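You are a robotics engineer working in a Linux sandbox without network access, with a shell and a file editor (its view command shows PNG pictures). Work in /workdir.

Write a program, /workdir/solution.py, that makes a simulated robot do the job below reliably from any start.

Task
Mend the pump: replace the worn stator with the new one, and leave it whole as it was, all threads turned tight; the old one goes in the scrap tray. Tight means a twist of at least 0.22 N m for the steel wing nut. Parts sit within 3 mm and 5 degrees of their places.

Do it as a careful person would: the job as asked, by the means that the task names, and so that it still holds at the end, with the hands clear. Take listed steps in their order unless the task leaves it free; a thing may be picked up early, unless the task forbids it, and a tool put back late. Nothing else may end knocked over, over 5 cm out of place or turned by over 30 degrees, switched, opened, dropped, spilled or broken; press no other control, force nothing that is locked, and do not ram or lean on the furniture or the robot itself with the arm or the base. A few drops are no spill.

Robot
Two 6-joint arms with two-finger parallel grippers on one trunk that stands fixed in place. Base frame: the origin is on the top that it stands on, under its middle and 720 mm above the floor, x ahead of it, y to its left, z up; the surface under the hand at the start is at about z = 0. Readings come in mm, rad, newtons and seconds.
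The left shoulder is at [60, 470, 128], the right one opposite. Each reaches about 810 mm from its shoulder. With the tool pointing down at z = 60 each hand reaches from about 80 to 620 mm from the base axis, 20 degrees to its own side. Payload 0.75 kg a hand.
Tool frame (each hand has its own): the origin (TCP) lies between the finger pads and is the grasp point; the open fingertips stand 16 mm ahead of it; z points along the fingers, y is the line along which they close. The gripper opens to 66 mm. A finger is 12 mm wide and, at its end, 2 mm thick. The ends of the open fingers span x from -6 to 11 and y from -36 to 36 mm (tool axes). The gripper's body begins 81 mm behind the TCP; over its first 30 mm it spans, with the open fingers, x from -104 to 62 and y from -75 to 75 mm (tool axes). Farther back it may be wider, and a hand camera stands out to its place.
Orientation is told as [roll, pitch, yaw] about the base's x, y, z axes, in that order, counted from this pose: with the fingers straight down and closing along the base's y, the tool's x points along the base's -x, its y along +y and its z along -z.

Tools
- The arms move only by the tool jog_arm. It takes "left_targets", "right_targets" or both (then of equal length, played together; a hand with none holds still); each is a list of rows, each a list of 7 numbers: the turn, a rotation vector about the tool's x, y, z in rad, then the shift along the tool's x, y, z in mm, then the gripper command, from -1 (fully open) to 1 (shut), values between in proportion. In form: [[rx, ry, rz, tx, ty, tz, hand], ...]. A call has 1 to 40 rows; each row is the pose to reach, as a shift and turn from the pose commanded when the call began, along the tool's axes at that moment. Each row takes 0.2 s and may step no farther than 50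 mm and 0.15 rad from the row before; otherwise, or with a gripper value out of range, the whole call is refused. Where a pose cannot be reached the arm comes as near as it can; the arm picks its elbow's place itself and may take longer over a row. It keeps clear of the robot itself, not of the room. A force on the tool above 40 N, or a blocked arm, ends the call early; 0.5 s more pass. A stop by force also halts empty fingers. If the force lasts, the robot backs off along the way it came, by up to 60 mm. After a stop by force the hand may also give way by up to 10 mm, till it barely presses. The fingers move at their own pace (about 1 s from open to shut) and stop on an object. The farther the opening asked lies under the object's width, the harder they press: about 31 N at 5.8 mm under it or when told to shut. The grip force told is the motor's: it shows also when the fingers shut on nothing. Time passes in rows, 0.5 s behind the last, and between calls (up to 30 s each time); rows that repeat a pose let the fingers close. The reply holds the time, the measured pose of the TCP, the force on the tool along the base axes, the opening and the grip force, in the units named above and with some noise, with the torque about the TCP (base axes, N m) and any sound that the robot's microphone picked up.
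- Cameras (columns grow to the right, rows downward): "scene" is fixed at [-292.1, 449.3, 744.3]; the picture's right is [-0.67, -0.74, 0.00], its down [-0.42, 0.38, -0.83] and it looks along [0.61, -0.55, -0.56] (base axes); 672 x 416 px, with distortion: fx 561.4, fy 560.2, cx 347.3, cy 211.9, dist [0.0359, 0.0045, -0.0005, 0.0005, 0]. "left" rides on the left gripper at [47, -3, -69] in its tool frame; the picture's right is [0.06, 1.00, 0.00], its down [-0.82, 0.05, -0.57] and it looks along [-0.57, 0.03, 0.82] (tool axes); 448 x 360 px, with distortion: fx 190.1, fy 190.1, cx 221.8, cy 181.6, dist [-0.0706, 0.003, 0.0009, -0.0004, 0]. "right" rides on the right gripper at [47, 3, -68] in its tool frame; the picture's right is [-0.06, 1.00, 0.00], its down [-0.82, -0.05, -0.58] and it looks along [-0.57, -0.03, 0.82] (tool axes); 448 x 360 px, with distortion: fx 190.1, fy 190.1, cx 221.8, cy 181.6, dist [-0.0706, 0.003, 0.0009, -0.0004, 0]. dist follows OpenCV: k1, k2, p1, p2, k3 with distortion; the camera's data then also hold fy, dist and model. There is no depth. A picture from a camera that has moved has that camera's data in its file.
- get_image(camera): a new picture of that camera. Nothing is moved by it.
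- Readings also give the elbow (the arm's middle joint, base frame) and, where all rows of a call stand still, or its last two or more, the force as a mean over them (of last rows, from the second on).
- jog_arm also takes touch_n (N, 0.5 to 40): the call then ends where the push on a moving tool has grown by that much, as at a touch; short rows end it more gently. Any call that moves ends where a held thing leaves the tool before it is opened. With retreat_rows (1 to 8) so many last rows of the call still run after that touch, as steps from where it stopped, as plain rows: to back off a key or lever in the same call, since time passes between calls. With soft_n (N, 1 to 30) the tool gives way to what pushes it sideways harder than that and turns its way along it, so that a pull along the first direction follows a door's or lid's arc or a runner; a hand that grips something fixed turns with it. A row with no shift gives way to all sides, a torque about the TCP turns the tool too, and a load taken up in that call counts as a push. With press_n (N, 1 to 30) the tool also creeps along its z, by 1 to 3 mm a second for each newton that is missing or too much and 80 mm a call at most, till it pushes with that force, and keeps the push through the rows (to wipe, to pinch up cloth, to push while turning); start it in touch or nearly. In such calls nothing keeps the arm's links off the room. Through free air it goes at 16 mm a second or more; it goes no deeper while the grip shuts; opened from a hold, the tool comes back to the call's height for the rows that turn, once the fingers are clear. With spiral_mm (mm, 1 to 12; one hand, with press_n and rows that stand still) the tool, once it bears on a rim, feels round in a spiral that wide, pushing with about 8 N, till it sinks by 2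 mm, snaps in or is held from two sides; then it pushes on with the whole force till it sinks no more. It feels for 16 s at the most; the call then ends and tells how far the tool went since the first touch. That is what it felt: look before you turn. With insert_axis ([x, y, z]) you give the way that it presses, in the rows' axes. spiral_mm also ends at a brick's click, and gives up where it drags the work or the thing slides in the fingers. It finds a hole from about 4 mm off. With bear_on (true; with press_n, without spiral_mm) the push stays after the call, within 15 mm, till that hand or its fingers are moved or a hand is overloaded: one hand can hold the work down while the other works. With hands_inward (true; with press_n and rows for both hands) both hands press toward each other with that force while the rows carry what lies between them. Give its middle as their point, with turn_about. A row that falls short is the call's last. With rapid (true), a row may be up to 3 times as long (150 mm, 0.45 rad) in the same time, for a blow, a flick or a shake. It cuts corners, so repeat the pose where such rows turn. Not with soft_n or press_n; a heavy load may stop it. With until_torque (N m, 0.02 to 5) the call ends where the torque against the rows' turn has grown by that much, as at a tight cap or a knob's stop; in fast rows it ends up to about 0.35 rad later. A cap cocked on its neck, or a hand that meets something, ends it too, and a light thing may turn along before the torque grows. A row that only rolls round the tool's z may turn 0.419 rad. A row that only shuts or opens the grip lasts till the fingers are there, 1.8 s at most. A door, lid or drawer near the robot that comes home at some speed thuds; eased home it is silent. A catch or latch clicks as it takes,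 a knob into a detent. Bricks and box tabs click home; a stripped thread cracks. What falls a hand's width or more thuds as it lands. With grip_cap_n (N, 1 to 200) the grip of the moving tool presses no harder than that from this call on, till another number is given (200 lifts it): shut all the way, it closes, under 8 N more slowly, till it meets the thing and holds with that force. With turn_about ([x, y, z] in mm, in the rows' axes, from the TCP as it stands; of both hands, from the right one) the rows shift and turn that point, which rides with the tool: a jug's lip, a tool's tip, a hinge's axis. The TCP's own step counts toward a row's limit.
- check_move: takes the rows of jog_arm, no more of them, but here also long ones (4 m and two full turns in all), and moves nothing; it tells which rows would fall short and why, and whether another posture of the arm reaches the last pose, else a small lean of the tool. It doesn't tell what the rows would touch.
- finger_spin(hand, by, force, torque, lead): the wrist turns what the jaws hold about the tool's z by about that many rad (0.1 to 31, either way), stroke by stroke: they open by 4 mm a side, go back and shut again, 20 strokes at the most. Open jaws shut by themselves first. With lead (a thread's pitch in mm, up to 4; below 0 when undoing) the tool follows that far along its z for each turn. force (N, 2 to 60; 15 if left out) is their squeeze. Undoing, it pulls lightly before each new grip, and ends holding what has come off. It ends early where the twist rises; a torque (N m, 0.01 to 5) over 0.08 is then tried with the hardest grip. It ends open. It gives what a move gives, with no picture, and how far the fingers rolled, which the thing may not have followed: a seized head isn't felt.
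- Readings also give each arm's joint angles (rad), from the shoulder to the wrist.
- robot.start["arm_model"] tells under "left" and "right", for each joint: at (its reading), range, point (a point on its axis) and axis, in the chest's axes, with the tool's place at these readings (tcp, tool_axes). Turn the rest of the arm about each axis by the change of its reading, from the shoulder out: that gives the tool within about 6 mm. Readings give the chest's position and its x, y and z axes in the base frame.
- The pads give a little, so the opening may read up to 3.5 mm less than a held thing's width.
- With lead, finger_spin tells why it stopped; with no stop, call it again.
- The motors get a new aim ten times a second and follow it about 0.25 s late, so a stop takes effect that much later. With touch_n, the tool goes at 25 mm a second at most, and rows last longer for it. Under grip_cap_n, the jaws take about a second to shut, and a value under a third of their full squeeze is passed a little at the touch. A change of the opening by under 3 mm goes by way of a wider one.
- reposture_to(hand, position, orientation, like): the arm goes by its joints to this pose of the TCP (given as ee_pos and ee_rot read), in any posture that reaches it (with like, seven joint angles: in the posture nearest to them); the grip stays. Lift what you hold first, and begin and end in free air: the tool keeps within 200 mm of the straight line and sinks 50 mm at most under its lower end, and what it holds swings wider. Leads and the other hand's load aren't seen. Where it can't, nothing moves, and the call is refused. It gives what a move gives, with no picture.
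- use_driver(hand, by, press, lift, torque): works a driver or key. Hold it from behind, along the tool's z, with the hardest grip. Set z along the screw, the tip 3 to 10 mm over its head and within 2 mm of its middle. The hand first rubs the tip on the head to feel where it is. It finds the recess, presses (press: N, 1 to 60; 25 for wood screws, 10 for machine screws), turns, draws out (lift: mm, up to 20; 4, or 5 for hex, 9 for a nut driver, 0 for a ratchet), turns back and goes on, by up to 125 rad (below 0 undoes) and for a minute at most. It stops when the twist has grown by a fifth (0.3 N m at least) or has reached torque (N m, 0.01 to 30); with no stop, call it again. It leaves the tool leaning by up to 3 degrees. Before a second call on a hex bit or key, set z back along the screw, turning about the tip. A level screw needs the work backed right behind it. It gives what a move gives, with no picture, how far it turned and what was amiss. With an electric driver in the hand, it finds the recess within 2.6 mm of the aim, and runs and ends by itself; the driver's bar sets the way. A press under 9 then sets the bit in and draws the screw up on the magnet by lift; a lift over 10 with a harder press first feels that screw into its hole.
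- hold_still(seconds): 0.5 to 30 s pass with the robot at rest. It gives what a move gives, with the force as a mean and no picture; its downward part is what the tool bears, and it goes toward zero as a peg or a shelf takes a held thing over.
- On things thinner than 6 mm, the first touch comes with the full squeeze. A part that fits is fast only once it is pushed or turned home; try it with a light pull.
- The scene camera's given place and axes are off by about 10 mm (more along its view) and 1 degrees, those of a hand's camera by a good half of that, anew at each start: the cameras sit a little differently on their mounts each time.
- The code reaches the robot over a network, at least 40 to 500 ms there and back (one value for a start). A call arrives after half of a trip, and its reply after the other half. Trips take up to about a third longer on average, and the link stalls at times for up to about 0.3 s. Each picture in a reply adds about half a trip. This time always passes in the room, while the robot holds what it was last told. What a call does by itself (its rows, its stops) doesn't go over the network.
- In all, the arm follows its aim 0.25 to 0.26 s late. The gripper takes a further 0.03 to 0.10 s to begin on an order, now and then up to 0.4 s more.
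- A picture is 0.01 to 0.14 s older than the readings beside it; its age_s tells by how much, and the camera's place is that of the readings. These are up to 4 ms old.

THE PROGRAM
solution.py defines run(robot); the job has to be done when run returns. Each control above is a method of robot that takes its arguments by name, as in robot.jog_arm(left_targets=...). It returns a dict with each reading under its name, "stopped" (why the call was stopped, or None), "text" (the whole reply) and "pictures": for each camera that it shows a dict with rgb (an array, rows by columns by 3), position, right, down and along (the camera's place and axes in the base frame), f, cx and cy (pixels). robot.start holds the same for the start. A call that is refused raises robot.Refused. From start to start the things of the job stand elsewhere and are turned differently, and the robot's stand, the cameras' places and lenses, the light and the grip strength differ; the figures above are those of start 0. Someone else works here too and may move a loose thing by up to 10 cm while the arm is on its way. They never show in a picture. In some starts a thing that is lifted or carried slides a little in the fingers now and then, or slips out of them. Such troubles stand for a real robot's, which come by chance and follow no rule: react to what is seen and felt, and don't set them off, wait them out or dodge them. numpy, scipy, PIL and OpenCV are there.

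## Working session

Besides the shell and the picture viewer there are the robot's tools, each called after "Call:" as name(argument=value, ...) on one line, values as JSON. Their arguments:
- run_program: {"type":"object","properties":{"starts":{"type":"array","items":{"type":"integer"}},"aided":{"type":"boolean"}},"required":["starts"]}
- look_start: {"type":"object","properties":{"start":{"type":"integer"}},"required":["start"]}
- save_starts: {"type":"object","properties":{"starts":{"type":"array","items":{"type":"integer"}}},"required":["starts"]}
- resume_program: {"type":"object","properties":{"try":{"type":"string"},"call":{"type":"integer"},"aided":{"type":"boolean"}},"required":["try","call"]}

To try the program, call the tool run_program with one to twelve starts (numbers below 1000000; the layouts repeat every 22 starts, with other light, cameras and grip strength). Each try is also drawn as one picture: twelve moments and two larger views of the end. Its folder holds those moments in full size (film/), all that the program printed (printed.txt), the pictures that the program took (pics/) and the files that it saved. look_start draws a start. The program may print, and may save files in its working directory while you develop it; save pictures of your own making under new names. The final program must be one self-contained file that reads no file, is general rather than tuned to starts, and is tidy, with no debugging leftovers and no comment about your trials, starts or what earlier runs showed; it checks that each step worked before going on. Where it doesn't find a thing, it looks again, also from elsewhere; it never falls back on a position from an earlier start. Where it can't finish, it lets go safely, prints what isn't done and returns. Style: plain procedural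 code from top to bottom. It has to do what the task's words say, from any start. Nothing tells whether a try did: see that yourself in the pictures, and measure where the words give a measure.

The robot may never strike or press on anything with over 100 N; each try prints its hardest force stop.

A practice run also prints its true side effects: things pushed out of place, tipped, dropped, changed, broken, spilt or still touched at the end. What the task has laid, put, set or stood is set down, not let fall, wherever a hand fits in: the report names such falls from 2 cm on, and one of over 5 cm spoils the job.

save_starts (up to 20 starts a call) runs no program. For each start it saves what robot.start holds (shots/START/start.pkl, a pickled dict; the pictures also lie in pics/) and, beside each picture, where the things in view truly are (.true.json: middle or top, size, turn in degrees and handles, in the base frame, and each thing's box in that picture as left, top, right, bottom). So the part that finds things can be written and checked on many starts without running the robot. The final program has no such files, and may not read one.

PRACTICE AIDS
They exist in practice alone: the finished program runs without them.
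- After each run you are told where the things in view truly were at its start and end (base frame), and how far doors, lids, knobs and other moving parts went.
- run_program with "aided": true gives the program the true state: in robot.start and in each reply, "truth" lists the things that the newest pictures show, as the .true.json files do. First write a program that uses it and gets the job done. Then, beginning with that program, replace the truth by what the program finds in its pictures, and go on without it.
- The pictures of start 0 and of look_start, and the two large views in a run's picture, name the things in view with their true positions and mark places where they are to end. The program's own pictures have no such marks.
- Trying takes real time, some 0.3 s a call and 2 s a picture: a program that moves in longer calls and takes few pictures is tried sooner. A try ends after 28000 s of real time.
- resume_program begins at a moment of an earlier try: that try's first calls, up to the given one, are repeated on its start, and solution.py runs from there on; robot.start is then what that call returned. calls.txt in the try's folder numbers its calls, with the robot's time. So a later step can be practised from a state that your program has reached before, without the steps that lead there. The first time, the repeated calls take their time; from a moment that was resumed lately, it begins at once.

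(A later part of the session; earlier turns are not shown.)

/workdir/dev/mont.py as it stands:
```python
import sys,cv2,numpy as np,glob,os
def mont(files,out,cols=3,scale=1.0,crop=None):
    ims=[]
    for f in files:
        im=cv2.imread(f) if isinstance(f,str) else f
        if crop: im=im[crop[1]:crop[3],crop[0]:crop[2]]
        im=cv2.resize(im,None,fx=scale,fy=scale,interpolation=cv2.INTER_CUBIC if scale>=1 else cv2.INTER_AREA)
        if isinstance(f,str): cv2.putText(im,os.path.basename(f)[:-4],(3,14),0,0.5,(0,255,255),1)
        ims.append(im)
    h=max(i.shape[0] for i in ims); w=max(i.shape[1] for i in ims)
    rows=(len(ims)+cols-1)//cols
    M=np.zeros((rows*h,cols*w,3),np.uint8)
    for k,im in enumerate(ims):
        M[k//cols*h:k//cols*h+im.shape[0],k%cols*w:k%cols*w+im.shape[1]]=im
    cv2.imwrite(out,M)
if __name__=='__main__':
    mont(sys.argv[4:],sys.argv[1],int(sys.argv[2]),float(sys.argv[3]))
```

```bash
cd /workdir && sed -n 1560,2034p solution.py
```

```text
def stance(arm):
    """How the held part is to be set down, seen from its spot: upright, or so little tilted that it
    settles by itself, or else on its side to be taken anew."""
    kind, tilt = arm["held"]["kind"], slant_of(arm["hold"]) - STEEPEST
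    if tilt <= 0:
        return np.eye(4)
    if tilt > RIGHTING[kind] and kind in ON_SIDE:
        tilt = ON_SIDE[kind][0][0]
    hinge = np.cross(UP, arm["hold"][2, :3])
    return resting(kind, turn(tilt * hinge / length(hinge)))


def parking_place(arm, taker):
    """A bare spot near the pump where the held part can be set down for the taker to pick up."""
    job, part, rest = arm["job"], arm["held"], stance(arm)
    heading = heading_of(carrying(arm, rest))
    if fallen(rest):
        again = grasp_pose(dict(part, pose=rest), (0.0, -STEEPEST, 0.0))
    else:
        heading = np.copysign(np.pi / 2, heading) if part["kind"] == "nut" else heading
        again = grasp_pose(dict(part, pose=np.eye(4)), (heading, 0.0, 0.0))
    spots = twists(grid([0], [0], [0], np.arange(-180, 181, 12), np.arange(-240, 241, 12), [0]))
    obstacles, found = blocks(job), []
    for yaw in np.arange(12) * np.pi / 6:
        places = job["pump"] @ spots @ spin(yaw)
        hands = carrying(arm, shift(z=70) @ places @ rest)
        reach = np.array([[slack(arm, hand), slack(taker, hand)] for hand in hands])
        within = np.all((reach > 0) & (reach < 280), axis=1)
        places, spare = places[within], np.minimum(reach[within, 1], 90)
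        free = room(places @ rest, part_points(part["kind"])[::3], obstacles)
        apart = np.minimum(job["clutter"].query(places[:, :2, 3])[0], 130)
        scores = (np.minimum(free, 45) + 0.5 * apart + 0.15 * spare - 100 * (free < 12)
                  - 0.12 * np.linalg.norm(places[:, :2, 3] - job["pump"][:2, 3], axis=1))
        chosen = np.argsort(-scores)[:120]
        eases = [ease(arm, places[chosen] @ grasp, clear_of(arm["width"]), 70)
                 for grasp in (carrying(arm, rest), again)]
        found += zip(scores[chosen] + np.minimum(*eases), places[chosen])
    place = best_of(found + [(0.0, None)])[1]
    if place is None:
        raise Unfinished(f"there is no room to set the {part['name']} down")
    return place


def set_down(arm, place):
    """Sets the held part down at this place, which it is above, unless something is in the way."""
    part, allowance = arm["held"], 7.0 if check_grip(arm) else 20.0
    left = lower(arm, carrying(arm, place @ stance(arm)), beyond=allowance + 5)
    check_hold(arm)
    if abs(left) > allowance:
        rise(arm, 30)
        return False
    let_go(arm, "bench")
    if not fallen(part["pose"]):
        part["pose"][2, 3] = place[2, 3]
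    back_off(arm, part)
    picture = look(arm)
    if not in_place(arm, picture, part):
        find_again(arm, picture, part)
    return True


def park(arm, taker=None):
    """Sets the held part down on a free spot of the bench."""
    job = arm["job"]
    for _ in range(4):
        place = parking_place(arm, taker or arm)
        travel(arm, shift(z=40) @ carrying(arm, place @ stance(arm)))
        if set_down(arm, place):
            return True
        job["clutter"] = KDTree(np.vstack([job["clutter"].data, place[:2, 3]]))
    raise Unfinished(f"the {arm['held']['name']} could not be set down")


def in_tray(job, part):
    middle = carry(inverse(job["parts"]["tray"]["pose"]), middle_of(part["kind"], part["pose"]))
    return part["where"] == "bench" and bool(np.all(np.abs(middle) < [56, 42, 48]))


def scrap(arm):
    """Stands the held stator in the middle of the tray; tells whether it is seen there."""
    job, part = arm["job"], arm["held"]
    tray = job["parts"]["tray"]
    for _ in range(4):
        hunt(job, tray)
        place = best_turn(arm, tray["pose"] @ shift(z=4), 80)
        travel(arm, shift(z=80) @ carrying(arm, place))
        picture = look(arm)
        if not in_place(arm, picture, tray):
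            anywhere(arm, picture, tray, place)
        if length(tray["pose"][:2, 3] - place[:2, 3]) < 15 and set_down(arm, place):
            hunt(job, tray)
            return in_tray(job, part)
    return False


# Where to try next, from the aim, when a part has come down on the rim of the rotor or a rod.
FEELING = [(0, 0), (0, 0), (1.5, 0), (-1.5, 0), (0, 1.5), (0, -1.5), (2, 2), (-2, -2), (2, -2), (-2, 2)]


def enter(arm, place, depth):
    """Feeds the held part onto the rotor or the rods above the place, down to the height depth.
    Tells whether it got more than 2 mm past their ends."""
    entry = ENTRY[arm["held"]["kind"]]

    def at(height, aside=(0, 0)):
        return carrying(arm, shift(*aside, height - place[2, 3]) @ place)

    travel(arm, at(entry + HOVER))
    for aside in FEELING:
        if miss_of(arm, at(entry + 20))[1] < 0:
            rise(arm, -miss_of(arm, at(entry + HOVER))[1])
        check_grip(arm)
        lower(arm, at(entry + 12, aside))
        if not check_grip(arm):
            break
        left = lower(arm, at(depth, aside), 7.0, beyond=4.0)
        check_hold(arm)
        if depth + left < entry - 2:
            return True
    lift_to(arm, entry + HOVER)
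    return False


def seated(arm, picture, part):
    """Whether the picture shows the part in its place on the pump."""
    seen = recognise(arm, picture, part, [part["pose"]])
    return seen and length(part["pose"][:3, 3] - seat_of(arm["job"], part)[:3, 3]) < 2.5


def fit_on(arm):
    """Puts the held part in its place on the pump; tells whether it sits there."""
    part = arm["held"]
    seat = seat_of(arm["job"], part)
    place = best_turn(arm, seat, ENTRY[part["kind"]] + HOVER - seat[2, 3])
    if not enter(arm, place, seat[2, 3]):
        return False
    for limit in (7.0, 12.0, 18.0):
        if miss_of(arm, carrying(arm, place))[1] > 2.0:
            lower(arm, carrying(arm, place), limit, beyond=3.0)
    check_hold(arm)
    let_go(arm, "pump")
    part["pose"] = place
    back_off(arm, part)
    if seated(arm, look(arm), part):
        return True
    travel(arm, view_pose(arm, seat[:3, 3], 0.5))
    return seated(arm, look(arm), part)


def recover(arm):
    """Sets down the part that the hand still has, or finds the one that has slipped out of it."""
    part, arm["width"] = arm["held"], set_jaws(arm, 0, rows=3)
    if arm["width"] > EMPTY:
        park(arm)
        return
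    print(f"The {part['name']} has slipped from the fingers.")
    arm["held"], part["where"], part["pose"] = None, None, shift(*(tool_pose(arm) @ arm["hold"])[:2, 3])
    rise(arm, 40)
    hunt(arm["job"], part)


# ---------------------------------------------------------------- the wing nuts
# The fingers hold a nut by its hub, with the wings between them, and turn it by half turns.

HUB_HEIGHT, _, HUB_WIDTH = TOP_GRIP["nut"]
LEAD = 1.25 / (2 * np.pi)   # how far a nut travels for each radian
THREAD_END = 147.5          # the height of a nut's underside where it leaves the thread
STROKE_OPENING = 46.0       # wide enough to pass the wings, narrow enough to pass the spigot
STROKE_END = 2.7
LAG = 0.42                  # how far a nut turns in the fingers until its wings bear on them
TIGHT = 0.45                # the twist to be read: the 0.22 N m asked, the wrist's friction and a margin


def fingertip_height(arm):
    return tool_pose(arm)[2, 3] - FINGERTIP[2]


def twist_of(arm):
    return float(reading(arm, "wrist_torque")[2])


def regrip(arm, start, height):
    """The marks that open, roll back to start and shut on the hub of a nut at that height."""
    sink = 0.6 * np.clip(fingertip_height(arm) - HUB_HEIGHT - max(height, SEAT["nut"]), -3, 3)
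    return [(wrist(arm), 0, STROKE_OPENING)] + [(start, sink, STROKE_OPENING)] * 3 + [(start, sink, 0)], sink


def on_rod(arm, nut, height, lag):
    """The pose of a nut at that height on its rod, with its wings between the fingers."""
    yaw = heading_of(tool_pose(arm)) + np.pi / 2 + lag
    return shift(*seat_of(arm["job"], nut)[:2, 3], height) @ spin(yaw)


def held_fast(arm):
    """Pulls lightly at the gripped nut; tells whether the thread holds it."""
    start, aim = fingertip_height(arm), arm["aim"]
    for pull in range(4, 41, 3):
        play(arm, [shift(z=pull) @ aim] * 2)
        if push(arm) < -8:
            play(arm, [shift(z=pull - 8) @ aim] * 2)
            return True
        if fingertip_height(arm) > start + 4.5:
            break
    return False


def centre_on_rod(arm, nut):
    """Aims the hand straight down the nut's rod, so that it does not spring aside when it opens."""
    pose = tool_pose(arm)
    move(arm, pointing([*seat_of(arm["job"], nut)[:2, 3], pose[2, 3] + 3], heading_of(pose)))


def grip_nut(arm, nut):
    if not any(reach_for(arm, nut) for _ in range(4)):
        raise Unfinished(f"the {nut['name']} could not be gripped")
    centre_on_rod(arm, nut)


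def leave_nut(arm, nut):
    """Takes the hand off a nut on its rod; tells whether it is seen down on the flange."""
    set_jaws(arm, min(clear_of(opening_of(arm)), STROKE_OPENING), rows=1)
    back_off(arm, nut)
    picture = look(arm)
    seen = in_place(arm, picture, nut) or on_pump(arm, picture, nut)
    return seen and abs(nut["pose"][2, 3] - SEAT["nut"]) < 2.0


def unscrew(arm, nut):
    """Undoes a nut and lifts it off its rod."""
    for _ in range(3):
        grip_nut(arm, nut)
        height, end = nut["pose"][2, 3], max(wrist(arm) - 2.0, -2.9)
        roll(arm, [(end, 0, 0)])
        while holds(arm, HUB_WIDTH) and height < THREAD_END + 3.5:
            if height > THREAD_END - 1.5 and not held_fast(arm):
                nut["pose"] = on_rod(arm, nut, THREAD_END, -LAG)
                take(arm, nut)
                arm["hold"][:3, 3] = [0, 0, FINGERTIP[2] + HUB_HEIGHT]
                return lift_to(arm, ROD_TOP + 20)
            marks, sink = regrip(arm, end + np.pi, min(height, THREAD_END))
            roll(arm, marks + [(end, sink - np.pi * LEAD, 0)])
            height += np.pi * LEAD
        nut["pose"] = on_rod(arm, nut, min(height, THREAD_END), -LAG)
        leave_nut(arm, nut)
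    raise Unfinished(f"the {nut['name']} could not be undone")


def screw_down(arm, nut, height, pace):
    """Turns the gripped nut down to that height; tells whether the twist rose on the way."""
    for _ in range(25):
        if nut["pose"][2, 3] < height + 0.02:
            break
        if wrist(arm) > STROKE_END - 0.3:
            roll(arm, regrip(arm, wrist(arm) - np.pi, nut["pose"][2, 3])[0])
        if not holds(arm, HUB_WIDTH):
            leave_nut(arm, nut)
            grip_nut(arm, nut)
            continue
        start = wrist(arm)
        angle = min(STROKE_END - start, (nut["pose"][2, 3] - height) / LEAD, 39 * pace)
        stopped = roll(arm, [(start + angle, angle * LEAD, 0)], pace, until_torque=0.22)
        nut["pose"] = on_rod(arm, nut, nut["pose"][2, 3] - (wrist(arm) - start) * LEAD, LAG)
        if stopped:
            return True
    return False


def screw_on(arm):
    """Sets the held nut on its rod and runs it down to the flange; tells whether it got there."""
    nut = arm["held"]
    rod = seat_of(arm["job"], nut)[:3, 3]
    for _ in range(3):
        place = shift(*rod) @ spin(yaw_of(pointing(rod, bearing(arm, rod) + 0.9) @ arm["hold"]))
        if abs(arm["hold"][0, 3] - 0.8) > 3.2 or not enter(arm, place, THREAD_END):
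            return False
        travelled = (STROKE_END - wrist(arm)) * LEAD
        roll(arm, [(STROKE_END, travelled, 0)], pace=0.3)
        if held_fast(arm):
            nut["pose"] = on_rod(arm, nut, THREAD_END - travelled, 0.0)
            nut["where"], arm["held"] = "pump", None
            centre_on_rod(arm, nut)
            screw_down(arm, nut, SEAT["nut"] + 0.4, 0.41)
            return leave_nut(arm, nut)
        lift_to(arm, ROD_TOP + HOVER)
    return False


def tighten(arm, nut):
    """Turns a nut until it is tight. Returns by how many radians the hand had to turn."""
    grip_nut(arm, nut)
    start = nut["pose"][2, 3]
    for _ in range(8):
        if not screw_down(arm, nut, SEAT["nut"] - 5.0, 0.08):
            break
        for _ in range(6):
            if twist_of(arm) > TIGHT:
                turned = (start - nut["pose"][2, 3]) / LEAD
                leave_nut(arm, nut)
                return turned
            roll(arm, [(wrist(arm) + 0.035, 0, 0)])
    raise Unfinished(f"the {nut['name']} does not get tight")


# ---------------------------------------------------------------- the job

def new_part(name, kind, colour=None, where=None, rod=0.0):
    return {"name": name, "kind": kind, "colour": colour, "where": where, "rod": rod,
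            "pose": None, "missed": False, "not_at": [], "barred": []}


def locate_pump(job):
    """Finds the pump with all cameras, moving the hands to other views if none shows it."""
    scene = [(SHAPES["pump"], np.eye(4))] + [
        (SHAPES[p["kind"]], shift(0, p["rod"], SEAT[p["kind"]])) for p in lying(job, "pump")]
    for offset in ([0, 0], [-60, -90], [80, -90], [70, 110]):
        for arm in job["arms"]:
            move(arm, shift(offset[0], offset[1] * arm["side"], 20) @ resting_pose(arm))
        pictures = [hand_picture(arm) for arm in job["arms"]] + [photograph(job, "scene")]
        cameras = [find_pump(picture, scene) for picture in pictures]
        found = [k for k, camera in enumerate(cameras) if camera is not None]
        if found:
            break
    else:
        raise Unfinished("the pump is not to be found")
    yaws = [yaw_of(pictures[k]["camera"] @ inverse(cameras[k])) for k in found]
    yaw = np.average(yaws, weights=np.array([1, 1, 20])[found])
    places = [pictures[k]["camera"][:3, 3] - carry(spin(yaw), cameras[k][:3, 3]) for k in found]
    job["pump"] = shift(*np.average(places, axis=0, weights=np.array([3, 3, 1])[found])[:2]) @ spin(yaw)
    for part in lying(job, "pump"):
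        part["pose"] = seat_of(job, part)
    for arm, camera in zip(job["arms"], cameras):
        if camera is not None:
            learn(arm, job["pump"] @ camera @ inverse(arm["mount"]))
        move(arm, resting_pose(arm))


def calibrate(arm):
    """Finds the hand camera's true place, against another background if the first is poor."""
    found = [calibrate_mount(arm)]
    if found[0][0] < 0.8:
        move(arm, shift(z=20) @ resting_pose(arm) @ spin(-0.7 * arm["side"]))
        found.append(calibrate_mount(arm))
    match, arm["mount"] = best_of(found)
    if match < 0.6:
        raise Unfinished(f"the {arm['name']} camera does not see its fingers")


def survey(job):
    """Views the pump from all sides, to learn the arms' errors, the loose things and the free bench."""
    loose = [job["parts"]["new"], job["parts"]["tray"]]
    spots = carry(job["pump"], grid(np.arange(-240, 301, 12), np.arange(-360, 361, 12), [0]))
    free = np.zeros(len(spots), bool)
    pump = job["pump"][:3, 3]
    for arm in job["arms"][::-1]:
        for aside, back in ((0.0, 190), (0.9, 150), (-0.9, 150), (0.0, 110)):
            heading = bearing(arm, pump) + aside
            place = pump - back * np.array([np.cos(heading), np.sin(heading), 0])
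            travel(arm, raised(arm, pointing(place + [0, 0, 150], heading), 265))
            picture = look(arm)
            in_view, plain = sampled(picture, bare(picture), spots)
            free[in_view] |= plain
            for part in loose:
                if part["pose"] is None:
                    anywhere(arm, picture, part, job["pump"])
        if len(arm["fixes"]) < 3:
            raise Unfinished(f"the {arm['name']} hand does not see the pump")
    for part in loose:
        if part["pose"] is None:
            hunt(job, part)
    unknown = room([shift(*spot) for spot in spots], np.zeros((1, 3)), blocks(job)) > 35
    job["clutter"] = KDTree(spots[unknown & ~free, :2])


def transfer(arm, part, put):
    """Takes up a part and puts it somewhere; it is gripped anew, or found again, until that works."""
    job = arm["job"]
    for _ in range(7):
        try:
            for hand in job["arms"]:
                if hand["held"]:
                    recover(hand)
            if put is scrap and in_tray(job, part):
                return
            if part["kind"] == "nut" and part["where"] == "pump":
                unscrew(arm, part)
            else:
                pick(arm, part)
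            if put(arm):
                return
        except Lost:
            continue
    raise Unfinished(f"the {part['name']} could not be put in its place")


def nut_arm(job, nut):
    return nearest_arm(job, seat_of(job, nut))


def tighten_in_turn(job, nuts):
    """Tightens the nuts by turns, until one is found to have stayed tight."""
    for count, nut in enumerate(nuts * 4):
        if tighten(nut_arm(job, nut), nut) < LAG + 0.35 and count > 1:
            return
    raise Unfinished("the wing nuts do not stay tight")


def mend(job):
    parts, to_do = job["parts"], job["to_do"]
    nuts = [parts["left nut"], parts["right nut"]]
    for arm in job["arms"]:
        calibrate(arm)
    locate_pump(job)
    survey(job)
    tray_arm = nearest_arm(job, parts["tray"]["pose"])

    for nut in nuts:
        transfer(nut_arm(job, nut), nut, park)
    transfer(tray_arm, parts["flange"], park)
    transfer(tray_arm, parts["ring"], park)
    to_do.pop(0)
    transfer(tray_arm, parts["worn"], scrap)
    to_do.pop(0)
    transfer(nearest_arm(job, parts["new"]["pose"]), parts["new"], fit_on)
    to_do.pop(0)
    transfer(tray_arm, parts["ring"], fit_on)
    transfer(tray_arm, parts["flange"], fit_on)
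    to_do.pop(0)
    for nut in nuts[::-1]:
        transfer(nut_arm(job, nut), nut, screw_on)
    tighten_in_turn(job, nuts)
    to_do.pop(0)


def withdraw(job):
    """Sets down what a hand still holds and takes the hands away from the work."""
    arm = job["working"]
    if arm is None:
        return
    try:
        if arm["held"]:
            park(arm)
    except (Unfinished, Lost):
        if arm["held"] and opening_of(arm) > EMPTY:
            lower(arm, shift(z=-(tool_pose(arm) @ arm["hold"])[2, 3]) @ tool_pose(arm), beyond=12.0)
    arm["held"] = None
    set_jaws(arm, clear_of(opening_of(arm)), rows=1)
    rise(arm, 40)
    steer(arm, resting_pose(arm))


def new_job(robot):
    job = {"robot": robot, "reply": robot.start, "working": None, "clutter": KDTree(np.zeros((0, 2)))}
    job["arms"] = [new_arm(job, "left"), new_arm(job, "right")]
    job["parts"] = {"worn": new_part("worn stator", "stator", "rust", "pump"),
                    "ring": new_part("seal ring", "ring", "red", "pump"),
                    "flange": new_part("outlet flange", "flange", None, "pump"),
                    "left nut": new_part("left wing nut", "nut", None, "pump", ROD_Y),
                    "right nut": new_part("right wing nut", "nut", None, "pump", -ROD_Y),
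                    "new": new_part("new stator", "stator", "yellow"),
                    "tray": new_part("scrap tray", "tray", "blue")}
    job["to_do"] = ["taking the pump apart", "putting the worn stator in the tray", "fitting the new stator",
                    "putting back the ring and the flange", "tightening the wing nuts"]
    return job


def run(robot):
    job = new_job(robot)
    for step in (mend, withdraw):
        try:
            step(job)
        except (Unfinished, robot.Refused) as trouble:
            print(f"Stopped: {trouble}.")
    print("Not done: " + "; ".join(job["to_do"]) + "." if job["to_do"] else "The pump is mended.")
```

```bash
cd /workdir && ls dev && cat dev/x2.py | head -150
```

```text
F.pkl
G.pkl
MO.pkl
__pycache__
arm.py
build.py
fing2.py
geo.py
holds.py
hooks.py
lib.py
lint.py
mock.py
mont.py
nutfit.py
old_g_work.py
partfit.py
partfit2.py
poses005.pkl
poslog.py
pv.py
rep.py
t_any.py
t_any2.py
t_any3.py
t_fallen.py
t_grasp.py
t_match.py
t_pump.py
t_sight.py
x.py
x2.py
import os
os.environ['OMP_NUM_THREADS']='1'; os.environ['OPENBLAS_NUM_THREADS']='1'
exec(open('/workdir/dev/lib.py').read())
exec(open('/workdir/dev/hooks.py').read())
```

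```bash
cd /workdir && sed -n 500,1010p solution.py
```

```text
        points = edges[:, :3] @ batch[:, :3, :3].transpose(0, 2, 1) + batch[:, None, :3, 3]
        ahead = points + 0.1 * edges[:, 3:] @ batch[:, :3, :3].transpose(0, 2, 1)
        pixels = project(picture, points.reshape(-1, 3))
        du, dv = (project(picture, ahead.reshape(-1, 3)) - pixels).T
        heading = np.c_[du * du - dv * dv, 2 * du * dv] / (du * du + dv * dv + 1e-12)[:, None]
        spots = pixels.reshape(len(batch), -1, 2).astype(np.float32)
        found = cv2.remap(grain(picture, blur), spots, None, cv2.INTER_LINEAR)
        scores.append((found * heading.reshape(found.shape)).sum(axis=2).mean(axis=1))
    return np.concatenate(scores)


# ---------------------------------------------------------------- the arms
# The motors' readings differ from the truth by an offset in each joint, a sag and a shift of the
# arm's foot. These are worked out from pictures of the pump, so poses here are true ones.

JOINTS = [0, 1, 3, 4, 5, 6]
STRETCH = 597.0         # from shoulder to wrist, with the elbow still a little bent
HAND_LENGTH = 200.0     # from wrist to TCP
ERROR_SPREAD = np.r_[[0.035] * 6, [12.0, 12.0, 8.0], [0.02] * 2, [0.003] * 2, [0.01], [0.5] * 2, [2.0]]


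def new_arm(job, name):
    start = job["reply"]
    model = start["arm_model"][name]
    chest = frame(Rotation.from_matrix(np.transpose(start["chest axes"])).as_matrix(),
                  start["chest position"])
    axes = np.array(model["axis"])[JOINTS] @ chest[:3, :3].T
    tool = frame(Rotation.from_matrix(np.transpose(model["tool_axes"])).as_matrix(), model["tcp"])
    arm = {"job": job, "name": name, "side": 1 if name == "left" else -1,
           "zero": np.array(model["at"])[JOINTS], "range": np.array(model["range"])[JOINTS],
           "axes": axes / np.linalg.norm(axes, axis=1)[:, None],
           "points": carry(chest, np.array(model["point"])[JOINTS]), "tool": chest @ tool,
           "errors": np.zeros(len(ERROR_SPREAD)), "fixes": [], "grip": -1.0, "held": None}
    arm["aim"] = read_pose(arm)
    arm["mount"] = inverse(arm["aim"]) @ told_camera(start["pictures"][name])
    return arm


def reading(arm, name):
    return np.array(arm["job"]["reply"][f"{arm['name']}_{name}"], float)


def opening_of(arm):
    return float(reading(arm, "opening"))


def read_pose(arm):
    axes = Rotation.from_euler("xyz", reading(arm, "ee_rot")).as_matrix() @ DOWN
    return frame(axes, reading(arm, "ee_pos"))


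def chain(arm, joints):
    """The tool's pose at these joint angles, and its turn and shift for each joint's turn."""
    pose, axes, points = np.eye(4), [], []
    for axis, point, angle in zip(arm["axes"], arm["points"], joints - arm["zero"]):
        axes.append(pose[:3, :3] @ axis)
        points.append(carry(pose, point))
        step = turn(axis * angle)
        step[:3, 3] = point - step[:3, :3] @ point
        pose = pose @ step
    pose = pose @ arm["tool"]
    return pose, np.c_[axes, np.cross(axes, pose[:3, 3] - np.array(points))].T


def gap(pose, goal):
    """The turn and shift, along the base's axes, that lead from one pose to the other."""
    return np.r_[cv2.Rodrigues(goal[:3, :3] @ pose[:3, :3].T)[0].ravel(), goal[:3, 3] - pose[:3, 3]]


def solve(pose_at, arm, goal, joints):
    """The joint angles, near the given ones, at which pose_at gives the goal."""
    scale = np.array([200.0] * 3 + [1.0] * 3)
    for _ in range(40):
        miss = gap(pose_at(joints), goal) * scale
        if length(miss) < 0.01:
            break
        slopes = chain(arm, joints)[1] * scale[:, None]
        step = np.linalg.solve(slopes.T @ slopes + 20 * np.eye(6), slopes.T @ miss)
        joints = joints + step * min(1.0, 0.4 / np.abs(step).max())
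        joints[:5] = np.clip(joints[:5], arm["range"][:5, 0] + 0.05, arm["range"][:5, 1] - 0.05)
    return joints


def motor_joints(arm, pose):
    """The joint angles for a pose as the motors would read it."""
    return solve(lambda q: chain(arm, q)[0], arm, pose, reading(arm, "joint angles")[JOINTS])


def joints_now(arm):
    return motor_joints(arm, read_pose(arm))


def modelled_pose(arm, joints, errors):
    bends = errors[:6].copy()
    bends[1] += errors[9] * np.sin(joints[1])
    bends[2] += errors[10] * np.sin(joints[1] + joints[2])
    return shift(*errors[6:9]) @ chain(arm, joints + bends)[0] @ twist(errors[11:])


def true_pose(arm, joints):
    """Where the tool truly is at these readings: the model, and what it left at nearby fixes."""
    pose = modelled_pose(arm, joints, arm["errors"])
    if not arm["fixes"]:
        return pose
    apart = (arm["fix_joints"] - joints) / [0.15, 0.2, 0.3, 0.4, 0.4, 0.8]
    weights = np.exp(-0.5 * (apart ** 2).sum(axis=1)) * arm["fix_weights"]
    rest = weights @ arm["fix_rests"] / (weights.sum() + 0.02)
    return frame(turn(rest[:3])[:3, :3] @ pose[:3, :3], pose[:3, 3] + rest[3:])


def tool_pose(arm):
    return true_pose(arm, joints_now(arm))


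def learn(arm, pose):
    """Takes in that the tool is now truly at this pose."""
    arm["fixes"].append((joints_now(arm), pose))
    joints = np.array([q for q, _ in arm["fixes"]])
    age = np.arange(len(joints))[::-1]
    crowd = np.exp(-0.5 * (((joints[:, None] - joints) / 0.15) ** 2).sum(axis=2))
    chosen = [k for k in range(len(joints)) if crowd[k, k + 1:].sum() < 0.8]
    noise = np.array([0.003] * 3 + [0.6] * 3)

    def rests(errors, among):
        return np.array([gap(modelled_pose(arm, joints[k], errors), arm["fixes"][k][1]) for k in among])

    for _ in range(3 if len(joints) < 4 else 1):
        miss = rests(arm["errors"], chosen) / noise
        slopes = np.array([(miss - rests(arm["errors"] + probe, chosen) / noise).ravel() * 1e3
                           for probe in np.diag(ERROR_SPREAD * 1e-3)])
        doubt = (miss ** 2).sum(axis=1) / 60 * (len(joints) > 6)
        trust = np.repeat(1 / (1 + doubt), 6)
        step = np.linalg.solve((slopes * trust) @ slopes.T + np.eye(len(slopes)),
                               (slopes * trust) @ miss.ravel() - arm["errors"] / ERROR_SPREAD)
        arm["errors"] = arm["errors"] + step * ERROR_SPREAD
    arm["fix_joints"] = joints
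    arm["fix_rests"] = rests(arm["errors"], range(len(joints)))
    arm["fix_weights"] = 0.3 ** np.minimum(age, 3)


def joints_for(arm, goal, near=None):
    """The readings at which the tool is truly at the goal."""
    if near is None:
        near = joints_now(arm)
    joints = solve(lambda q: true_pose(arm, q), arm, goal, near)
    joints[5] = wrap(joints[5])
    return joints


def shoulder(arm):
    return arm["points"][1] + arm["errors"][6:9]


def wrist_place(arm, pose):
    """Where the wrist is at this pose, counted from the shoulder."""
    return carry(pose, [0, 0, -HAND_LENGTH]) - shoulder(arm)


def slack(arm, pose):
    """How much farther the arm could stretch than it must for this pose."""
    return STRETCH - length(wrist_place(arm, pose))


def cramped(arm, pose):
    """Whether the wrist is so near the shoulder that the elbow would stand out behind it."""
    return length(wrist_place(arm, pose)[:2]) < 220


def bearing(arm, place):
    """The heading from the shoulder to a place; the hand has it with the wrist at its middle."""
    return float(np.arctan2(*(np.array(place)[:2] - shoulder(arm)[:2])[::-1]))


def heading_of(pose):
    return float(np.arctan2(-pose[0, 1], pose[1, 1]))


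def wrist_for(arm, pose):
    """For a pose, how far the wrist is bent and how far the hand is rolled from its middle."""
    joint = wrist_place(arm, pose)
    slope = np.arctan2(joint[2], length(joint[:2])) - np.arccos(min(length(joint) / (STRETCH + 9), 1))
    forearm = np.r_[np.cos(slope) * joint[:2] / length(joint[:2]), np.sin(slope)] @ pose[:3, :3]
    return np.arccos(forearm[2]), np.arctan2(forearm[1], -forearm[0])


def call(job, tool, **arguments):
    job["reply"] = getattr(job["robot"], tool)(**arguments)
    return job["reply"]


def grip_for(opening):
    return float(np.clip(1 - opening / 33.0, -1, 1))


def play(arm, poses, grips=None, **options):
    """Sends the arm through these poses, given as the motors would read them, a row each."""
    grips = [arm["grip"]] * len(poses) if grips is None else grips
    while poses:
        rows = []
        for pose, grip in zip(poses[:40], grips):
            row = untwist(inverse(arm["aim"]) @ pose)
            if length(row[:3]) > 2.8:
                break
            rows.append([float(value) for value in (*row, grip)])
        reply = call(arm["job"], "jog_arm", **{arm["name"] + "_targets": rows}, **options)
        arm["aim"], arm["grip"] = poses[len(rows) - 1], rows[-1][6]
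        poses, grips = poses[len(rows):], grips[len(rows):]
        if reply["stopped"]:
            arm["aim"] = read_pose(arm)
            break
    return reply["stopped"]


def way_to(arm, start, end, pace):
    """Rows from the joint angles start to end, along which the tool's middle goes straight."""
    first, last = chain(arm, start)[0], chain(arm, end)[0]
    rolled = (end[5] - start[5]) * np.sign(arm["axes"][5] @ arm["tool"][:3, 2])
    swing = untwist(inverse(first) @ last @ spin(-rolled))[:3]
    count = int(max(length(last[:3, 3] - first[:3, 3]) / pace,
                    length(swing + [0, 0, rolled]) / 0.12, length(swing) / 0.12, abs(rolled) / 0.2)) + 1
    while True:
        poses = [frame((first @ turn(swing * t) @ spin(rolled * t))[:3, :3],
                       first[:3, 3] + t * (last[:3, 3] - first[:3, 3]))
                 for t in np.arange(count + 1) / count]
        if max(length(gap(a, b)[:3]) for a, b in zip(poses, poses[1:])) < 0.13:
            return poses[1:]
        count += 1


def move(arm, *goals):
    """Moves the tool straight from goal to goal."""
    joints, poses = motor_joints(arm, arm["aim"]), []
    for goal in goals:
        end = joints_for(arm, goal, joints)
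        poses += way_to(arm, joints, end, 25.0) + [chain(arm, end)[0]]
        joints = end
    return play(arm, poses) if poses else None


def set_jaws(arm, opening, rows=2, **options):
    play(arm, [arm["aim"]] * rows, [grip_for(opening)] * rows, **options)
    return float(reading(arm, "opening"))


def pointing(place, heading, lean=0.0):
    """A tool pose whose camera looks toward the heading, the fingers leaning that way too."""
    return shift(*place) @ spin(heading) @ turn([0, -lean, 0]) @ frame(DOWN)


def nudge(arm, goal):
    """One short step: shifts the aim by what the joints lack of the goal."""
    wanted = joints_for(arm, goal)
    aim = chain(arm, motor_joints(arm, arm["aim"]) + wanted - joints_now(arm))[0]
    middle = chain(arm, wanted)[0][:3, 3]
    aim[:3, 3] = middle + np.clip(aim[:3, 3] - middle, [-9, -9, -30], [9, 9, 40])
    return play(arm, way_to(arm, motor_joints(arm, arm["aim"]), motor_joints(arm, aim), 25.0) + [aim])


def miss_of(arm, goal):
    """How far the tool is beside the goal and above it."""
    offset = tool_pose(arm)[:3, 3] - goal[:3, 3]
    return length(offset[:2]), offset[2]


def push(arm):
    return float(reading(arm, "contact_force")[2])


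def lower(arm, goal, limit=6.0, beyond=-1.0):
    """Comes down on the goal in ever shorter steps, each making up for the miss of the last.

    Ends that far beyond the goal, or where something bears the hand with more than limit.
    Returns the height left above the goal."""
    forces = [push(arm)]
    for _ in range(45):
        above = miss_of(arm, goal)[1]
        if above < -beyond:
            break
        step = np.clip(0.55 * above, 3.0 if beyond > 0 else 1.5, 12.0)
        nudge(arm, shift(z=above - step) @ goal)
        gone = above - miss_of(arm, goal)[1]
        borne = push(arm) - min(np.median(forces[:6]), 4.0)
        if arm["job"]["reply"]["stopped"] or borne > (limit if gone < 0.6 * step else limit + 5):
            break
        if gone > 0.6 * step:
            forces.append(push(arm))
    return miss_of(arm, goal)[1]


def rise(arm, height):
    """Goes straight up by about that much, or as far as the arm reaches."""
    goal = shift(z=height) @ tool_pose(arm)
    while slack(arm, goal) < -5 and goal[2, 3] > tool_pose(arm)[2, 3]:
        goal = shift(z=-3) @ goal
    for _ in range(12):
        below = -miss_of(arm, goal)[1]
        if below < 4 or nudge(arm, shift(z=min(20 - below, 2)) @ goal):
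            break


def wrist(arm, pose=None):
    """How far a pose, or else the aim, is rolled about the fingers from the wrist's middle."""
    joints = motor_joints(arm, arm["aim"] if pose is None else pose)
    return float(joints[5] * np.sign(arm["axes"][5] @ arm["tool"][:3, 2]))


def roll(arm, marks, pace=0.41, **options):
    """Rolls the hand through marks: (wrist angle, advance along the fingers, opening)."""
    start, rows, last = wrist(arm), [], (0.0, 0.0)
    for angle, advance, opening in marks:
        count = int(abs(angle - start - last[0]) / pace) + 1
        steps = np.linspace(last, (angle - start, advance), count + 1)[1:]
        rows += [[0.0, 0.0, float(a), 0.0, 0.0, float(z), grip_for(opening)] for a, z in steps]
        last = steps[-1]
    reply = call(arm["job"], "jog_arm", **{arm["name"] + "_targets": rows}, **options)
    arm["aim"] = read_pose(arm) if reply["stopped"] else arm["aim"] @ twist(np.array(rows[-1][:6]))
    arm["grip"] = rows[-1][6]
    return reply["stopped"]


# ---------------------------------------------------------------- finding things in a picture

SURE = 0.6     # the share of a part's edges that must be found in a picture


def best_of(entries):
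    return max(entries, key=lambda entry: entry[0])


def share(matches):
    counts, shares = np.array(matches, float).T
    return float(counts @ shares / max(counts.sum(), 1))


def moved_by(motion, scene):
    return [(body, motion @ pose) for body, pose in scene]


def viewed(picture, scene):
    """A scene of the base frame in the frame of the picture's camera."""
    return moved_by(inverse(picture["camera"]), scene)


def sampled(picture, image, points):
    """Which of these points of the base frame the picture shows, and the image's values there."""
    points = carry(inverse(picture["camera"]), points)
    keep = shown(picture, points)
    u, v = project(picture, points[keep]).round().astype(int).T
    return keep, image[v, u]


def tints(picture):
    """How much more green than red, and green than blue, each pixel is than the bench."""
    if "tints" not in picture:
        levels = np.log(cv2.GaussianBlur(picture["rgb"], (0, 0), 0.7) + 12.0)
        ratios = levels[:, :, 1:2] - levels[:, :, ::2]
        bench = sampled(picture, ratios, grid(np.arange(0, 500, 12), np.arange(-450, 450, 12), [0]))[1]
        picture["tints"] = ratios - np.median(bench if len(bench) > 50 else ratios.reshape(-1, 2), axis=0)
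    return picture["tints"]


def widened(mask):
    return cv2.dilate(mask.astype(np.uint8), np.ones((5, 5))) > 0


def coloured(picture, colour):
    over_red, over_blue = tints(picture).transpose(2, 0, 1)
    if colour == "green":
        return (over_red > 0.25) & (over_blue > -0.27)
    if colour == "blue":
        return (over_red > 0.25) & (over_blue < -0.45)
    if colour == "yellow":
        return (over_red > -0.22) & (over_blue > 0.35)
    red = (over_red < -0.35) & (over_blue < 0.1)
    if colour == "rust":
        return (np.abs(over_red + 0.25) < 0.1) & (np.abs(over_blue - 0.17) < 0.14) & ~widened(red)
    return red


def bare(picture):
    """The pixels that show plain bench."""
    if "bare" not in picture:
        edgy = widened(np.linalg.norm(grain(picture, 1.0), axis=2) > 0.4)
        picture["bare"] = (np.abs(tints(picture)).max(axis=2) < 0.14) & ~edgy
    return picture["bare"]


def patches(picture, colour, height, least):
    """Where patches of a colour, of at least so many square mm, meet that height; largest first."""
    mask = cv2.morphologyEx(coloured(picture, colour).astype(np.uint8), cv2.MORPH_CLOSE, np.ones((3, 3)))
    labels = cv2.connectedComponents(mask)[1]
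    found = []
    for label in np.flatnonzero(np.bincount(labels.ravel())[1:] > 15) + 1:
        pixels = np.argwhere(labels == label)[:, ::-1]
        points = on_plane(picture, picture["camera"], pixels, height)[:, :2]
        middle, size, _ = cv2.minAreaRect(points.astype(np.float32))
        if size[0] * size[1] > least and 0 < middle[0] < 560 and abs(middle[1]) < 560:
            found.append((size[0] * size[1], np.array(middle)))
    return [middle for _, middle in sorted(found, key=lambda entry: -entry[0])]


def likely_poses(picture, kind, period, around, radius, count=3, blur=1.0, rest=np.eye(4)):
    """The poses, shifted along the bench and turned about the upright, at which a thing that rests
    that way matches best. period is the turn after which it looks the same, or 0 if it is round."""
    body, to_camera = SHAPES[kind], inverse(picture["camera"])
    size = np.abs(carry(rest, body["edges"][:, :3])[:, :2]).max()
    tiles = int(np.ceil(radius / 45))
    half, found = radius / tiles, []
    for x, y in grid(*[np.arange(1 - tiles, tiles, 2) * half] * 2):
        tile = shift(x, y) @ around
        step = 1.5 * blur * length((to_camera @ tile)[:3, 3]) / picture["f"]
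        steps = np.linspace(-half, half, 2 * int(half / step) + 3)
        offsets = twists(grid([0], [0], [0], steps, steps, [0]))
        if tiles > 1 and kind in HEIGHT:
            in_view, plain = sampled(picture, bare(picture), middle_of(kind, tile @ rest) + offsets[:, :3, 3])
            offsets = offsets[in_view][~plain]
        yaws = np.linspace(0, period, int(period * size / step / 2) + 1, endpoint=False)
        for yaw in yaws - period * (yaws > period / 2) if len(offsets) else []:
            pose = tile @ spin(yaw) @ rest
            [edges] = facing([(body, to_camera @ pose)])
            scores = edge_scores(picture, edges[::len(edges) // 70 + 1], to_camera @ offsets @ pose, blur)
            found.append((scores.max(), offsets[scores.argmax()] @ pose))
    return [pose for _, pose in sorted(found, key=lambda entry: -entry[0])[:count]]


def find_pump(picture, scene):
    """The camera's pose in the pump's frame, from a picture whose camera is roughly known, or None."""
    best = (0.7, None)
    for spot in patches(picture, "green", 35.0, 200.0)[:6]:
        for pose in likely_poses(picture, "pump", np.pi, shift(*spot), 70.0, blur=1.6):
            start = inverse(picture["camera"]) @ shift(*pose[:3, 3]) @ spin(wrap(yaw_of(pose), np.pi))
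            q, matches = fit([picture], lambda q: [moved_by(start @ twist(q), scene)],
                             [0.06] * 3 + [15.0] * 3, reaches=(5, 5, 4, 4, 3, 2, 1.5, 1, 1))
            if matches[0][0] > 58 and share(matches) > best[0]:
                best = (share(matches), inverse(start @ twist(q)))
        if best[1] is not None:
            break
    return best[1]


def match_part(picture, part, pose, hiding):
    """Fits a part that lies near this pose. Returns how well it matched, and its pose."""
    kind, to_camera = part["kind"], inverse(picture["camera"])
    body, pivot = SHAPES[kind], level(pose)
    spread = (0.2, 0.04, 0.1, 4.0, 4.0, 1.5) if fallen(pose) else (0.01, 0.01, 0.1, 4.0, 4.0, 0.7)

    def moved(q):
        return pivot @ twist(q) @ inverse(pivot) @ pose

    q, [(count, match), *_] = fit([picture], lambda q: [[(body, to_camera @ moved(q))] + hiding], spread)
    whole = [(body, to_camera @ moved(q))]
    if count < max(min(0.45 * evidence(pixels_of(picture, whole, facing(whole))).sum(), 50), 20):
        return 0.0, pose
    return match, moved(q)


def colour_share(picture, part, pose):
    """How much of a part at this pose shows the part's colour in the picture."""
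    inside = 0.92 * carry(pose, part_points(part["kind"])) + 0.08 * middle_of(part["kind"], pose)
    return sampled(picture, widened(coloured(picture, part["colour"])), inside)[1].sum() / len(inside)


# ---------------------------------------------------------------- seeing with the hands' cameras

def photograph(job, camera):
    picture = dict(job["robot"].get_image(camera=camera)["pictures"][camera])
    picture["camera"] = told_camera(picture)
    return picture


def hand_picture(arm):
    picture = photograph(arm["job"], arm["name"])
    picture["blind"] = finger_mask(picture, arm["mount"], opening_of(arm))
    picture["camera"] = tool_pose(arm) @ arm["mount"]
    return picture


def calibrate_mount(arm):
    """The hand camera's true place on the gripper, from the outline of the fingers, and its match."""
    pictures, fingers = [], []
    for opening in (40.0, 66.0):
        set_jaws(arm, opening, rows=4)
        pictures.append(photograph(arm["job"], arm["name"]))
        fingers.append(finger_shape(opening_of(arm)))
    told = inverse(pictures[-1]["camera"]) @ read_pose(arm)
    offsets = grid([0], [0], [0], np.arange(-16, 17, 1.5), np.arange(-16, 17, 1.5), np.arange(-26, 27, 2.0))
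    scores = sum(edge_scores(p, f["edges"][::3], twists(offsets) @ told) for p, f in zip(pictures, fingers))
    found = []
    for k in np.argsort(-scores)[:3]:
        q, matches = fit(pictures, lambda q: [[(f, twist(q) @ told)] for f in fingers],
                         [0.01] * 3 + [10.0] * 3, start=offsets[k])
        found.append((matches[0][1], inverse(twist(q) @ told)))
    return best_of(found)


def lying(job, *places):
    return [part for part in job["parts"].values() if part["where"] in places]


def seat_of(job, part):
    return job["pump"] @ shift(0, part["rod"], SEAT[part["kind"]])


def pump_scene(job):
    """The pump and the parts on it, with their poses in the base frame."""
    return [(SHAPES["pump"], job["pump"])] + [(SHAPES[p["kind"]], p["pose"]) for p in lying(job, "pump")]


def screens(arm, picture, things):
    """These things and the held part as shapes that only hide, in the camera's frame."""
    hiding = viewed(picture, things)
```

```bash
cd /workdir && cat dev/hooks.py; echo ------; cat dev/lib.py; echo -----; cat dev/x.py | head -60; ls shots | head -40
```

```text
PL=[]; STEP=[0]; FIRST=[0]
def keep_picture(arm,picture):
    PL.append(dict(t=arm['job']['reply']['time_s'],hand=arm['name'],camera=picture['camera'],mount=arm['mount'],opening=opening_of(arm),hold=arm['hold'] if arm['held'] else None,held=arm['held'] and arm['held']['name'],
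       pump=arm['job']['pump'],parts={k:dict(p) for k,p in arm['job']['parts'].items()},pic={k:v for k,v in picture.items() if k in('rgb','f','fy','cx','cy','dist','camera','blind')}))
def truth_of(arm,part):
    tr=[t for t in arm['job']['reply'].get('truth') or [] if part['name'].split()[-1] in t['name'] and 'centre' in t and (part['kind']!='stator' or t['name']==part['name'])]
    if not tr: return ''
    t=min(tr,key=lambda t:length(np.array(t['centre'])-tool_pose(arm)[:3,3]))
    return f"T{[int(v) for v in t['centre'][:2]]} foot {t['foot_top_z'][0]:.0f} yaw {t['yaw']:.0f} tilt {t['tilt']}"
def save(job,name):
    r=job.pop('robot'); rp=job['reply']; job['reply']={k:v for k,v in rp.items() if k!='pictures'}
    pickle.dump(job,open(name,'wb')); job['robot']=r; job['reply']=rp
def stepped(f):
    def g(a,*rest):
        job=a.get('job',a); STEP[0]+=1
        if STEP[0]<FIRST[0]: return
        save(job,f'state_{STEP[0]}.pkl'); trace('STEP',STEP[0],f.__name__,rest[0]['name'] if rest and isinstance(rest[0],dict) else '','time',job['reply']['time_s'])
        return f(a,*rest)
    return g
transfer=stepped(transfer); tighten_in_turn=stepped(tighten_in_turn)
def upgrade(job):
    c=job.get('clutter',np.zeros((0,3)))
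    if not isinstance(c,KDTree): job['clutter']=KDTree(np.array(c)[:,:2])
    job['to_do']=list('abcde')
    for a in job['arms']:
        if a['held'] and 'width' not in a: a['width']=TOP_GRIP[a['held']['kind']][2]
_run=run
def drive(robot,resume=None):
    global new_job,calibrate,locate_pump,survey
    TRACE[0]=open('trace.txt','w')
    if resume:
        job=pickle.load(open(resume[0],'rb')); job['robot']=robot; FIRST[0]=resume[1]
        if 'left_ee_pos' in robot.start: job['reply']=robot.start
        upgrade(job)
        for p in job['parts'].values():
            p.setdefault('barred',[])
        new_job=lambda r:job; calibrate=locate_pump=survey=lambda j:None
    try: _run(robot)
    except Exception as e:
        import traceback; traceback.print_exc(file=sys.stdout)
    pickle.dump(PL,open('pl.pkl','wb'))
_call=call
def call(job,tool,**a):
    r=_call(job,tool,**a)
    for l in r.get('text','').splitlines():
        if 'sound' in l.lower() or 'hear' in l.lower(): trace('!! SOUND',l[:200])
    if r.get('stopped') and 'torque grew' not in r['stopped']: trace('!! STOPPED',r['stopped'][:300])
    return r

def all_truth(job):  # ALLTRUTH
    return '; '.join(f"{t['name']} {[int(v) for v in t['centre']]} yaw {t['yaw']:.0f} tilt {t['tilt']}" for t in job['reply'].get('truth') or [] if 'centre' in t and 'mould' not in t['name'] and 'leaflet' not in t['name'])
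_recover=recover
def recover(arm):
    trace('!! LOST',arm['held']['name'],'time',arm['job']['reply']['time_s'],'tool',tool_pose(arm)[:3,3],all_truth(arm['job']))
    save(arm['job'],f"lost_{int(arm['job']['reply']['time_s'])}.pkl")
    return _recover(arm)
_find_again=find_again
def find_again(arm,picture,part):
    trace('!! MISSING',part['name'],part['pose'][:3,3],all_truth(arm['job']))
    return _find_again(arm,picture,part)
# chaos: CHAOS maps a step to ('lean', height, lean) or ('route', share); the fingers open there
CHAOS={}
_steer=steer
def steer(arm,goal):
    part=arm['held']
    if part and STEP[0] in CHAOS:
        how,*v=CHAOS.pop(STEP[0]); job=arm['job']
        if how=='lean':
            place=parking_place(arm,arm); G=shift(z=v[0])@carrying(arm,place)
            ways=[G@turn(np.array(w)*v[1]) for w in ([0,1,0],[0,-1,0],[1,0,0],[-1,0,0])]
            _steer(arm,ways[int(np.argmax(ease(arm,ways,66.,0)))])
        else:
            stops=best_route(arm,goal); sp=np.cumsum([0]+spans_of(stops)); at=v[0]*sp[-1]; k=int(np.searchsorted(sp,at))-1
            end=halfway(arm,stops[k],stops[k+1],(at-sp[k])/(sp[k+1]-sp[k]))
            move(arm,*[shift(z=5+droop(arm,b))@b for b in stops[1:k+1]+[end]])
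        trace('!! CHAOS',part['name'],(tool_pose(arm)@arm['hold'])[:3,3])
        set_jaws(arm,clear_of(arm['width']),rows=6); set_jaws(arm,0,rows=3); trace('   empty opening',opening_of(arm))
        check_hold(arm)
    return _steer(arm,goal)
_set_down=set_down
def set_down(arm,place):
    part=arm['held']; r=_set_down(arm,place); trace('   after set_down',r,part['name'],part['pose'][:3,3],np.degrees(np.arccos(min(part['pose'][2,2],1))),truth_of(arm,part)); return r
_hunt=hunt
def hunt(job,part):
    _hunt(job,part)
    if part['kind']!='tray': trace('!! FOUND',part['name'],part['where'],middle_of(part['kind'],part['pose']),'tilt',np.degrees(np.arccos(min(part['pose'][2,2],1))),all_truth(job))
------
import glob,os,pickle,sys,json
TRACE=[sys.stdout]
def trace(*a):
    import numpy as np
    def g(v):
        if isinstance(v,(float,np.floating)): return f'{v:.2f}'
        if isinstance(v,(np.ndarray,tuple)): return '['+' '.join(f'{x:.1f}' for x in np.ravel(v))+']'
        return str(v)
    print(*[g(v) for v in a],flush=True,file=TRACE[0])
def keep_picture(arm,picture): pass
for _f in sorted(glob.glob('/workdir/src/*.py')):
    exec(compile(open(_f).read(),_f,'exec'))
np.set_printoptions(suppress=True,precision=2,linewidth=200)
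sys.path.insert(0,'/workdir/dev')
from mont import mont
def draw(picture,scene,scale=3,crop=None,cols=((0,0,255),(255,0,0),(0,160,0),(255,0,255),(0,200,200),(255,255,0),(0,128,255))):
    im=cv2.resize(picture['rgb'][:,:,::-1].copy(),None,fx=scale,fy=scale,interpolation=cv2.INTER_CUBIC)
    seen=in_sight(picture,scene); allp=[]
    for k,((b,T),e) in enumerate(zip(scene,seen)):
        if not len(e): continue
        px=project(picture,carry(T,e[:,:3])); allp.append(px)
        for u,v in (px+0.5)*scale-0.5: cv2.circle(im,(int(round(u*16)),int(round(v*16))),16,cols[k%len(cols)],-1,cv2.LINE_AA,4)
    if crop and allp:
        a=np.vstack(allp); c=(a.min(0)+a.max(0))/2*scale
        w,h=crop; x0=int(np.clip(c[0]-w/2,0,im.shape[1]-w)); y0=int(np.clip(c[1]-h/2,0,im.shape[0]-h))
        im=im[y0:y0+h,x0:x0+w]
    return im
def loadpic(path):
    d=json.load(open(path[:-4]+'.json')); d['rgb']=cv2.imread(path)[:,:,::-1].copy(); return d
-----
# helpers for experiments (run inside the robot process)
import os
os.environ['OMP_NUM_THREADS']='1'; os.environ['OPENBLAS_NUM_THREADS']='1'
exec(open('/workdir/dev/lib.py').read())
def aided_job(robot):
    P=np.array([t for t in robot.start['truth'] if t['name']=='worn stator'][0]['centre'])*[1,1,0]
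    job={'robot':robot,'reply':robot.start,'pump':shift(*P)}
    job['parts']={n:dict(kind=k,pose=job['pump']@shift(0,y,SEAT[k]),on_pump=True) for n,k,y in (('old','stator',0),('ring','ring',0),('flange','flange',0),('nut+','nut',62),('nut-','nut',-62))}
    job['arms']={n:new_arm(job,n) for n in ('left','right')}
    return job
def f(a,n=1): return np.round(np.array(a,float),n).tolist()
def fix(arm,tag=''):
    p=take_bearings(arm); s=p['surprise']
    print(tag,'fix',arm['name'][0],round(p['match'],2),'surprise',f(np.degrees(s[:3])),f(s[3:]))
    return p
def save(job,name='state.pkl'):
    r=job.pop('robot'); rp=job['reply']; job['reply']={k:v for k,v in rp.items() if k!='pictures'}
    pickle.dump(job,open(name,'wb')); job['robot']=r; job['reply']=rp
def restore(robot,path):
    job=pickle.load(open(path,'rb')); job['robot']=robot; job['reply']=robot.start; return job
def truth(job,name):
    return [(t['centre'],t['yaw'],t['tilt']) for t in job['reply'].get('truth',[]) if name in t['name'] and 'centre' in t]
import time
def rolls(a0,a1,z0,z1,g,step=0.41):
    n=int(abs(a1-a0)/step)+1
    return [[0,0,a0+(a1-a0)*(k+1)/n,0,0,z0+(z1-z0)*(k+1)/n,g] for k in range(n)]
def rows(arm,rs,**o):
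    r=call(arm['job'],'jog_arm',**{arm['name']+'_targets':[[float(v) for v in x] for x in rs]},**o)
    arm['aim']=arm['aim']@twist(np.array(rs[-1][:6],float)); arm['grip']=rs[-1][6]
    if r['stopped']: arm['aim']=read_pose(arm)
    return r
def st(arm,tag,what='nut',idx=-1):
    j=arm['job']; r=j['reply']; T=tool_pose(arm); t=truth(j,what)
    print(tag,r['time_s'],r['stopped'] or '','pos',f(T[:3,3]),'aim-read',f(arm['aim'][:3,3]-read_pose(arm)[:3,3]),'J7',reading(arm,'joint angles')[6],'op',reading(arm,'opening'),'F',f(reading(arm,'contact_force')),'T',reading(arm,'wrist_torque')[2],t[idx] if t else None,*[l for l in r['text'].split('\n') if 'heard' in l])
PL=[]
def look(A,tag=''):
    p=fix(A,tag)
    if A['held'] is not None:
        m=sight_held(A,p); print(tag,'   hold',round(m,2),f(A['hold'][:3,3]),f(np.degrees(untwist(frame(DOWN)@A['hold'])[:3])),'at',f((tool_pose(A)@A['hold'])[:3,3]))
    PL.append(dict(tag=tag,pic={k:v for k,v in p.items() if k not in('tones','grain')},mount=A['mount'],hand=A['name'],truth=A['job']['reply'].get('truth'),hold=A.get('hold') if A['held'] is not None else None,pump=A['job']['pump'],tool=tool_pose(A)))
    return p
def dump(): pickle.dump(PL,open('pl.pkl','wb'))
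def at(A,place,h,lean=0):
    T=pointing([0,0,0],h,lean); return shift(*(np.array(place)-carry(T,A['hold'][:3,3])))@T
0
1
10
11
12
13
14
15
16
17
18
19
2
20
21
22
23
24
25
3
4
5
6
7
8
9
```

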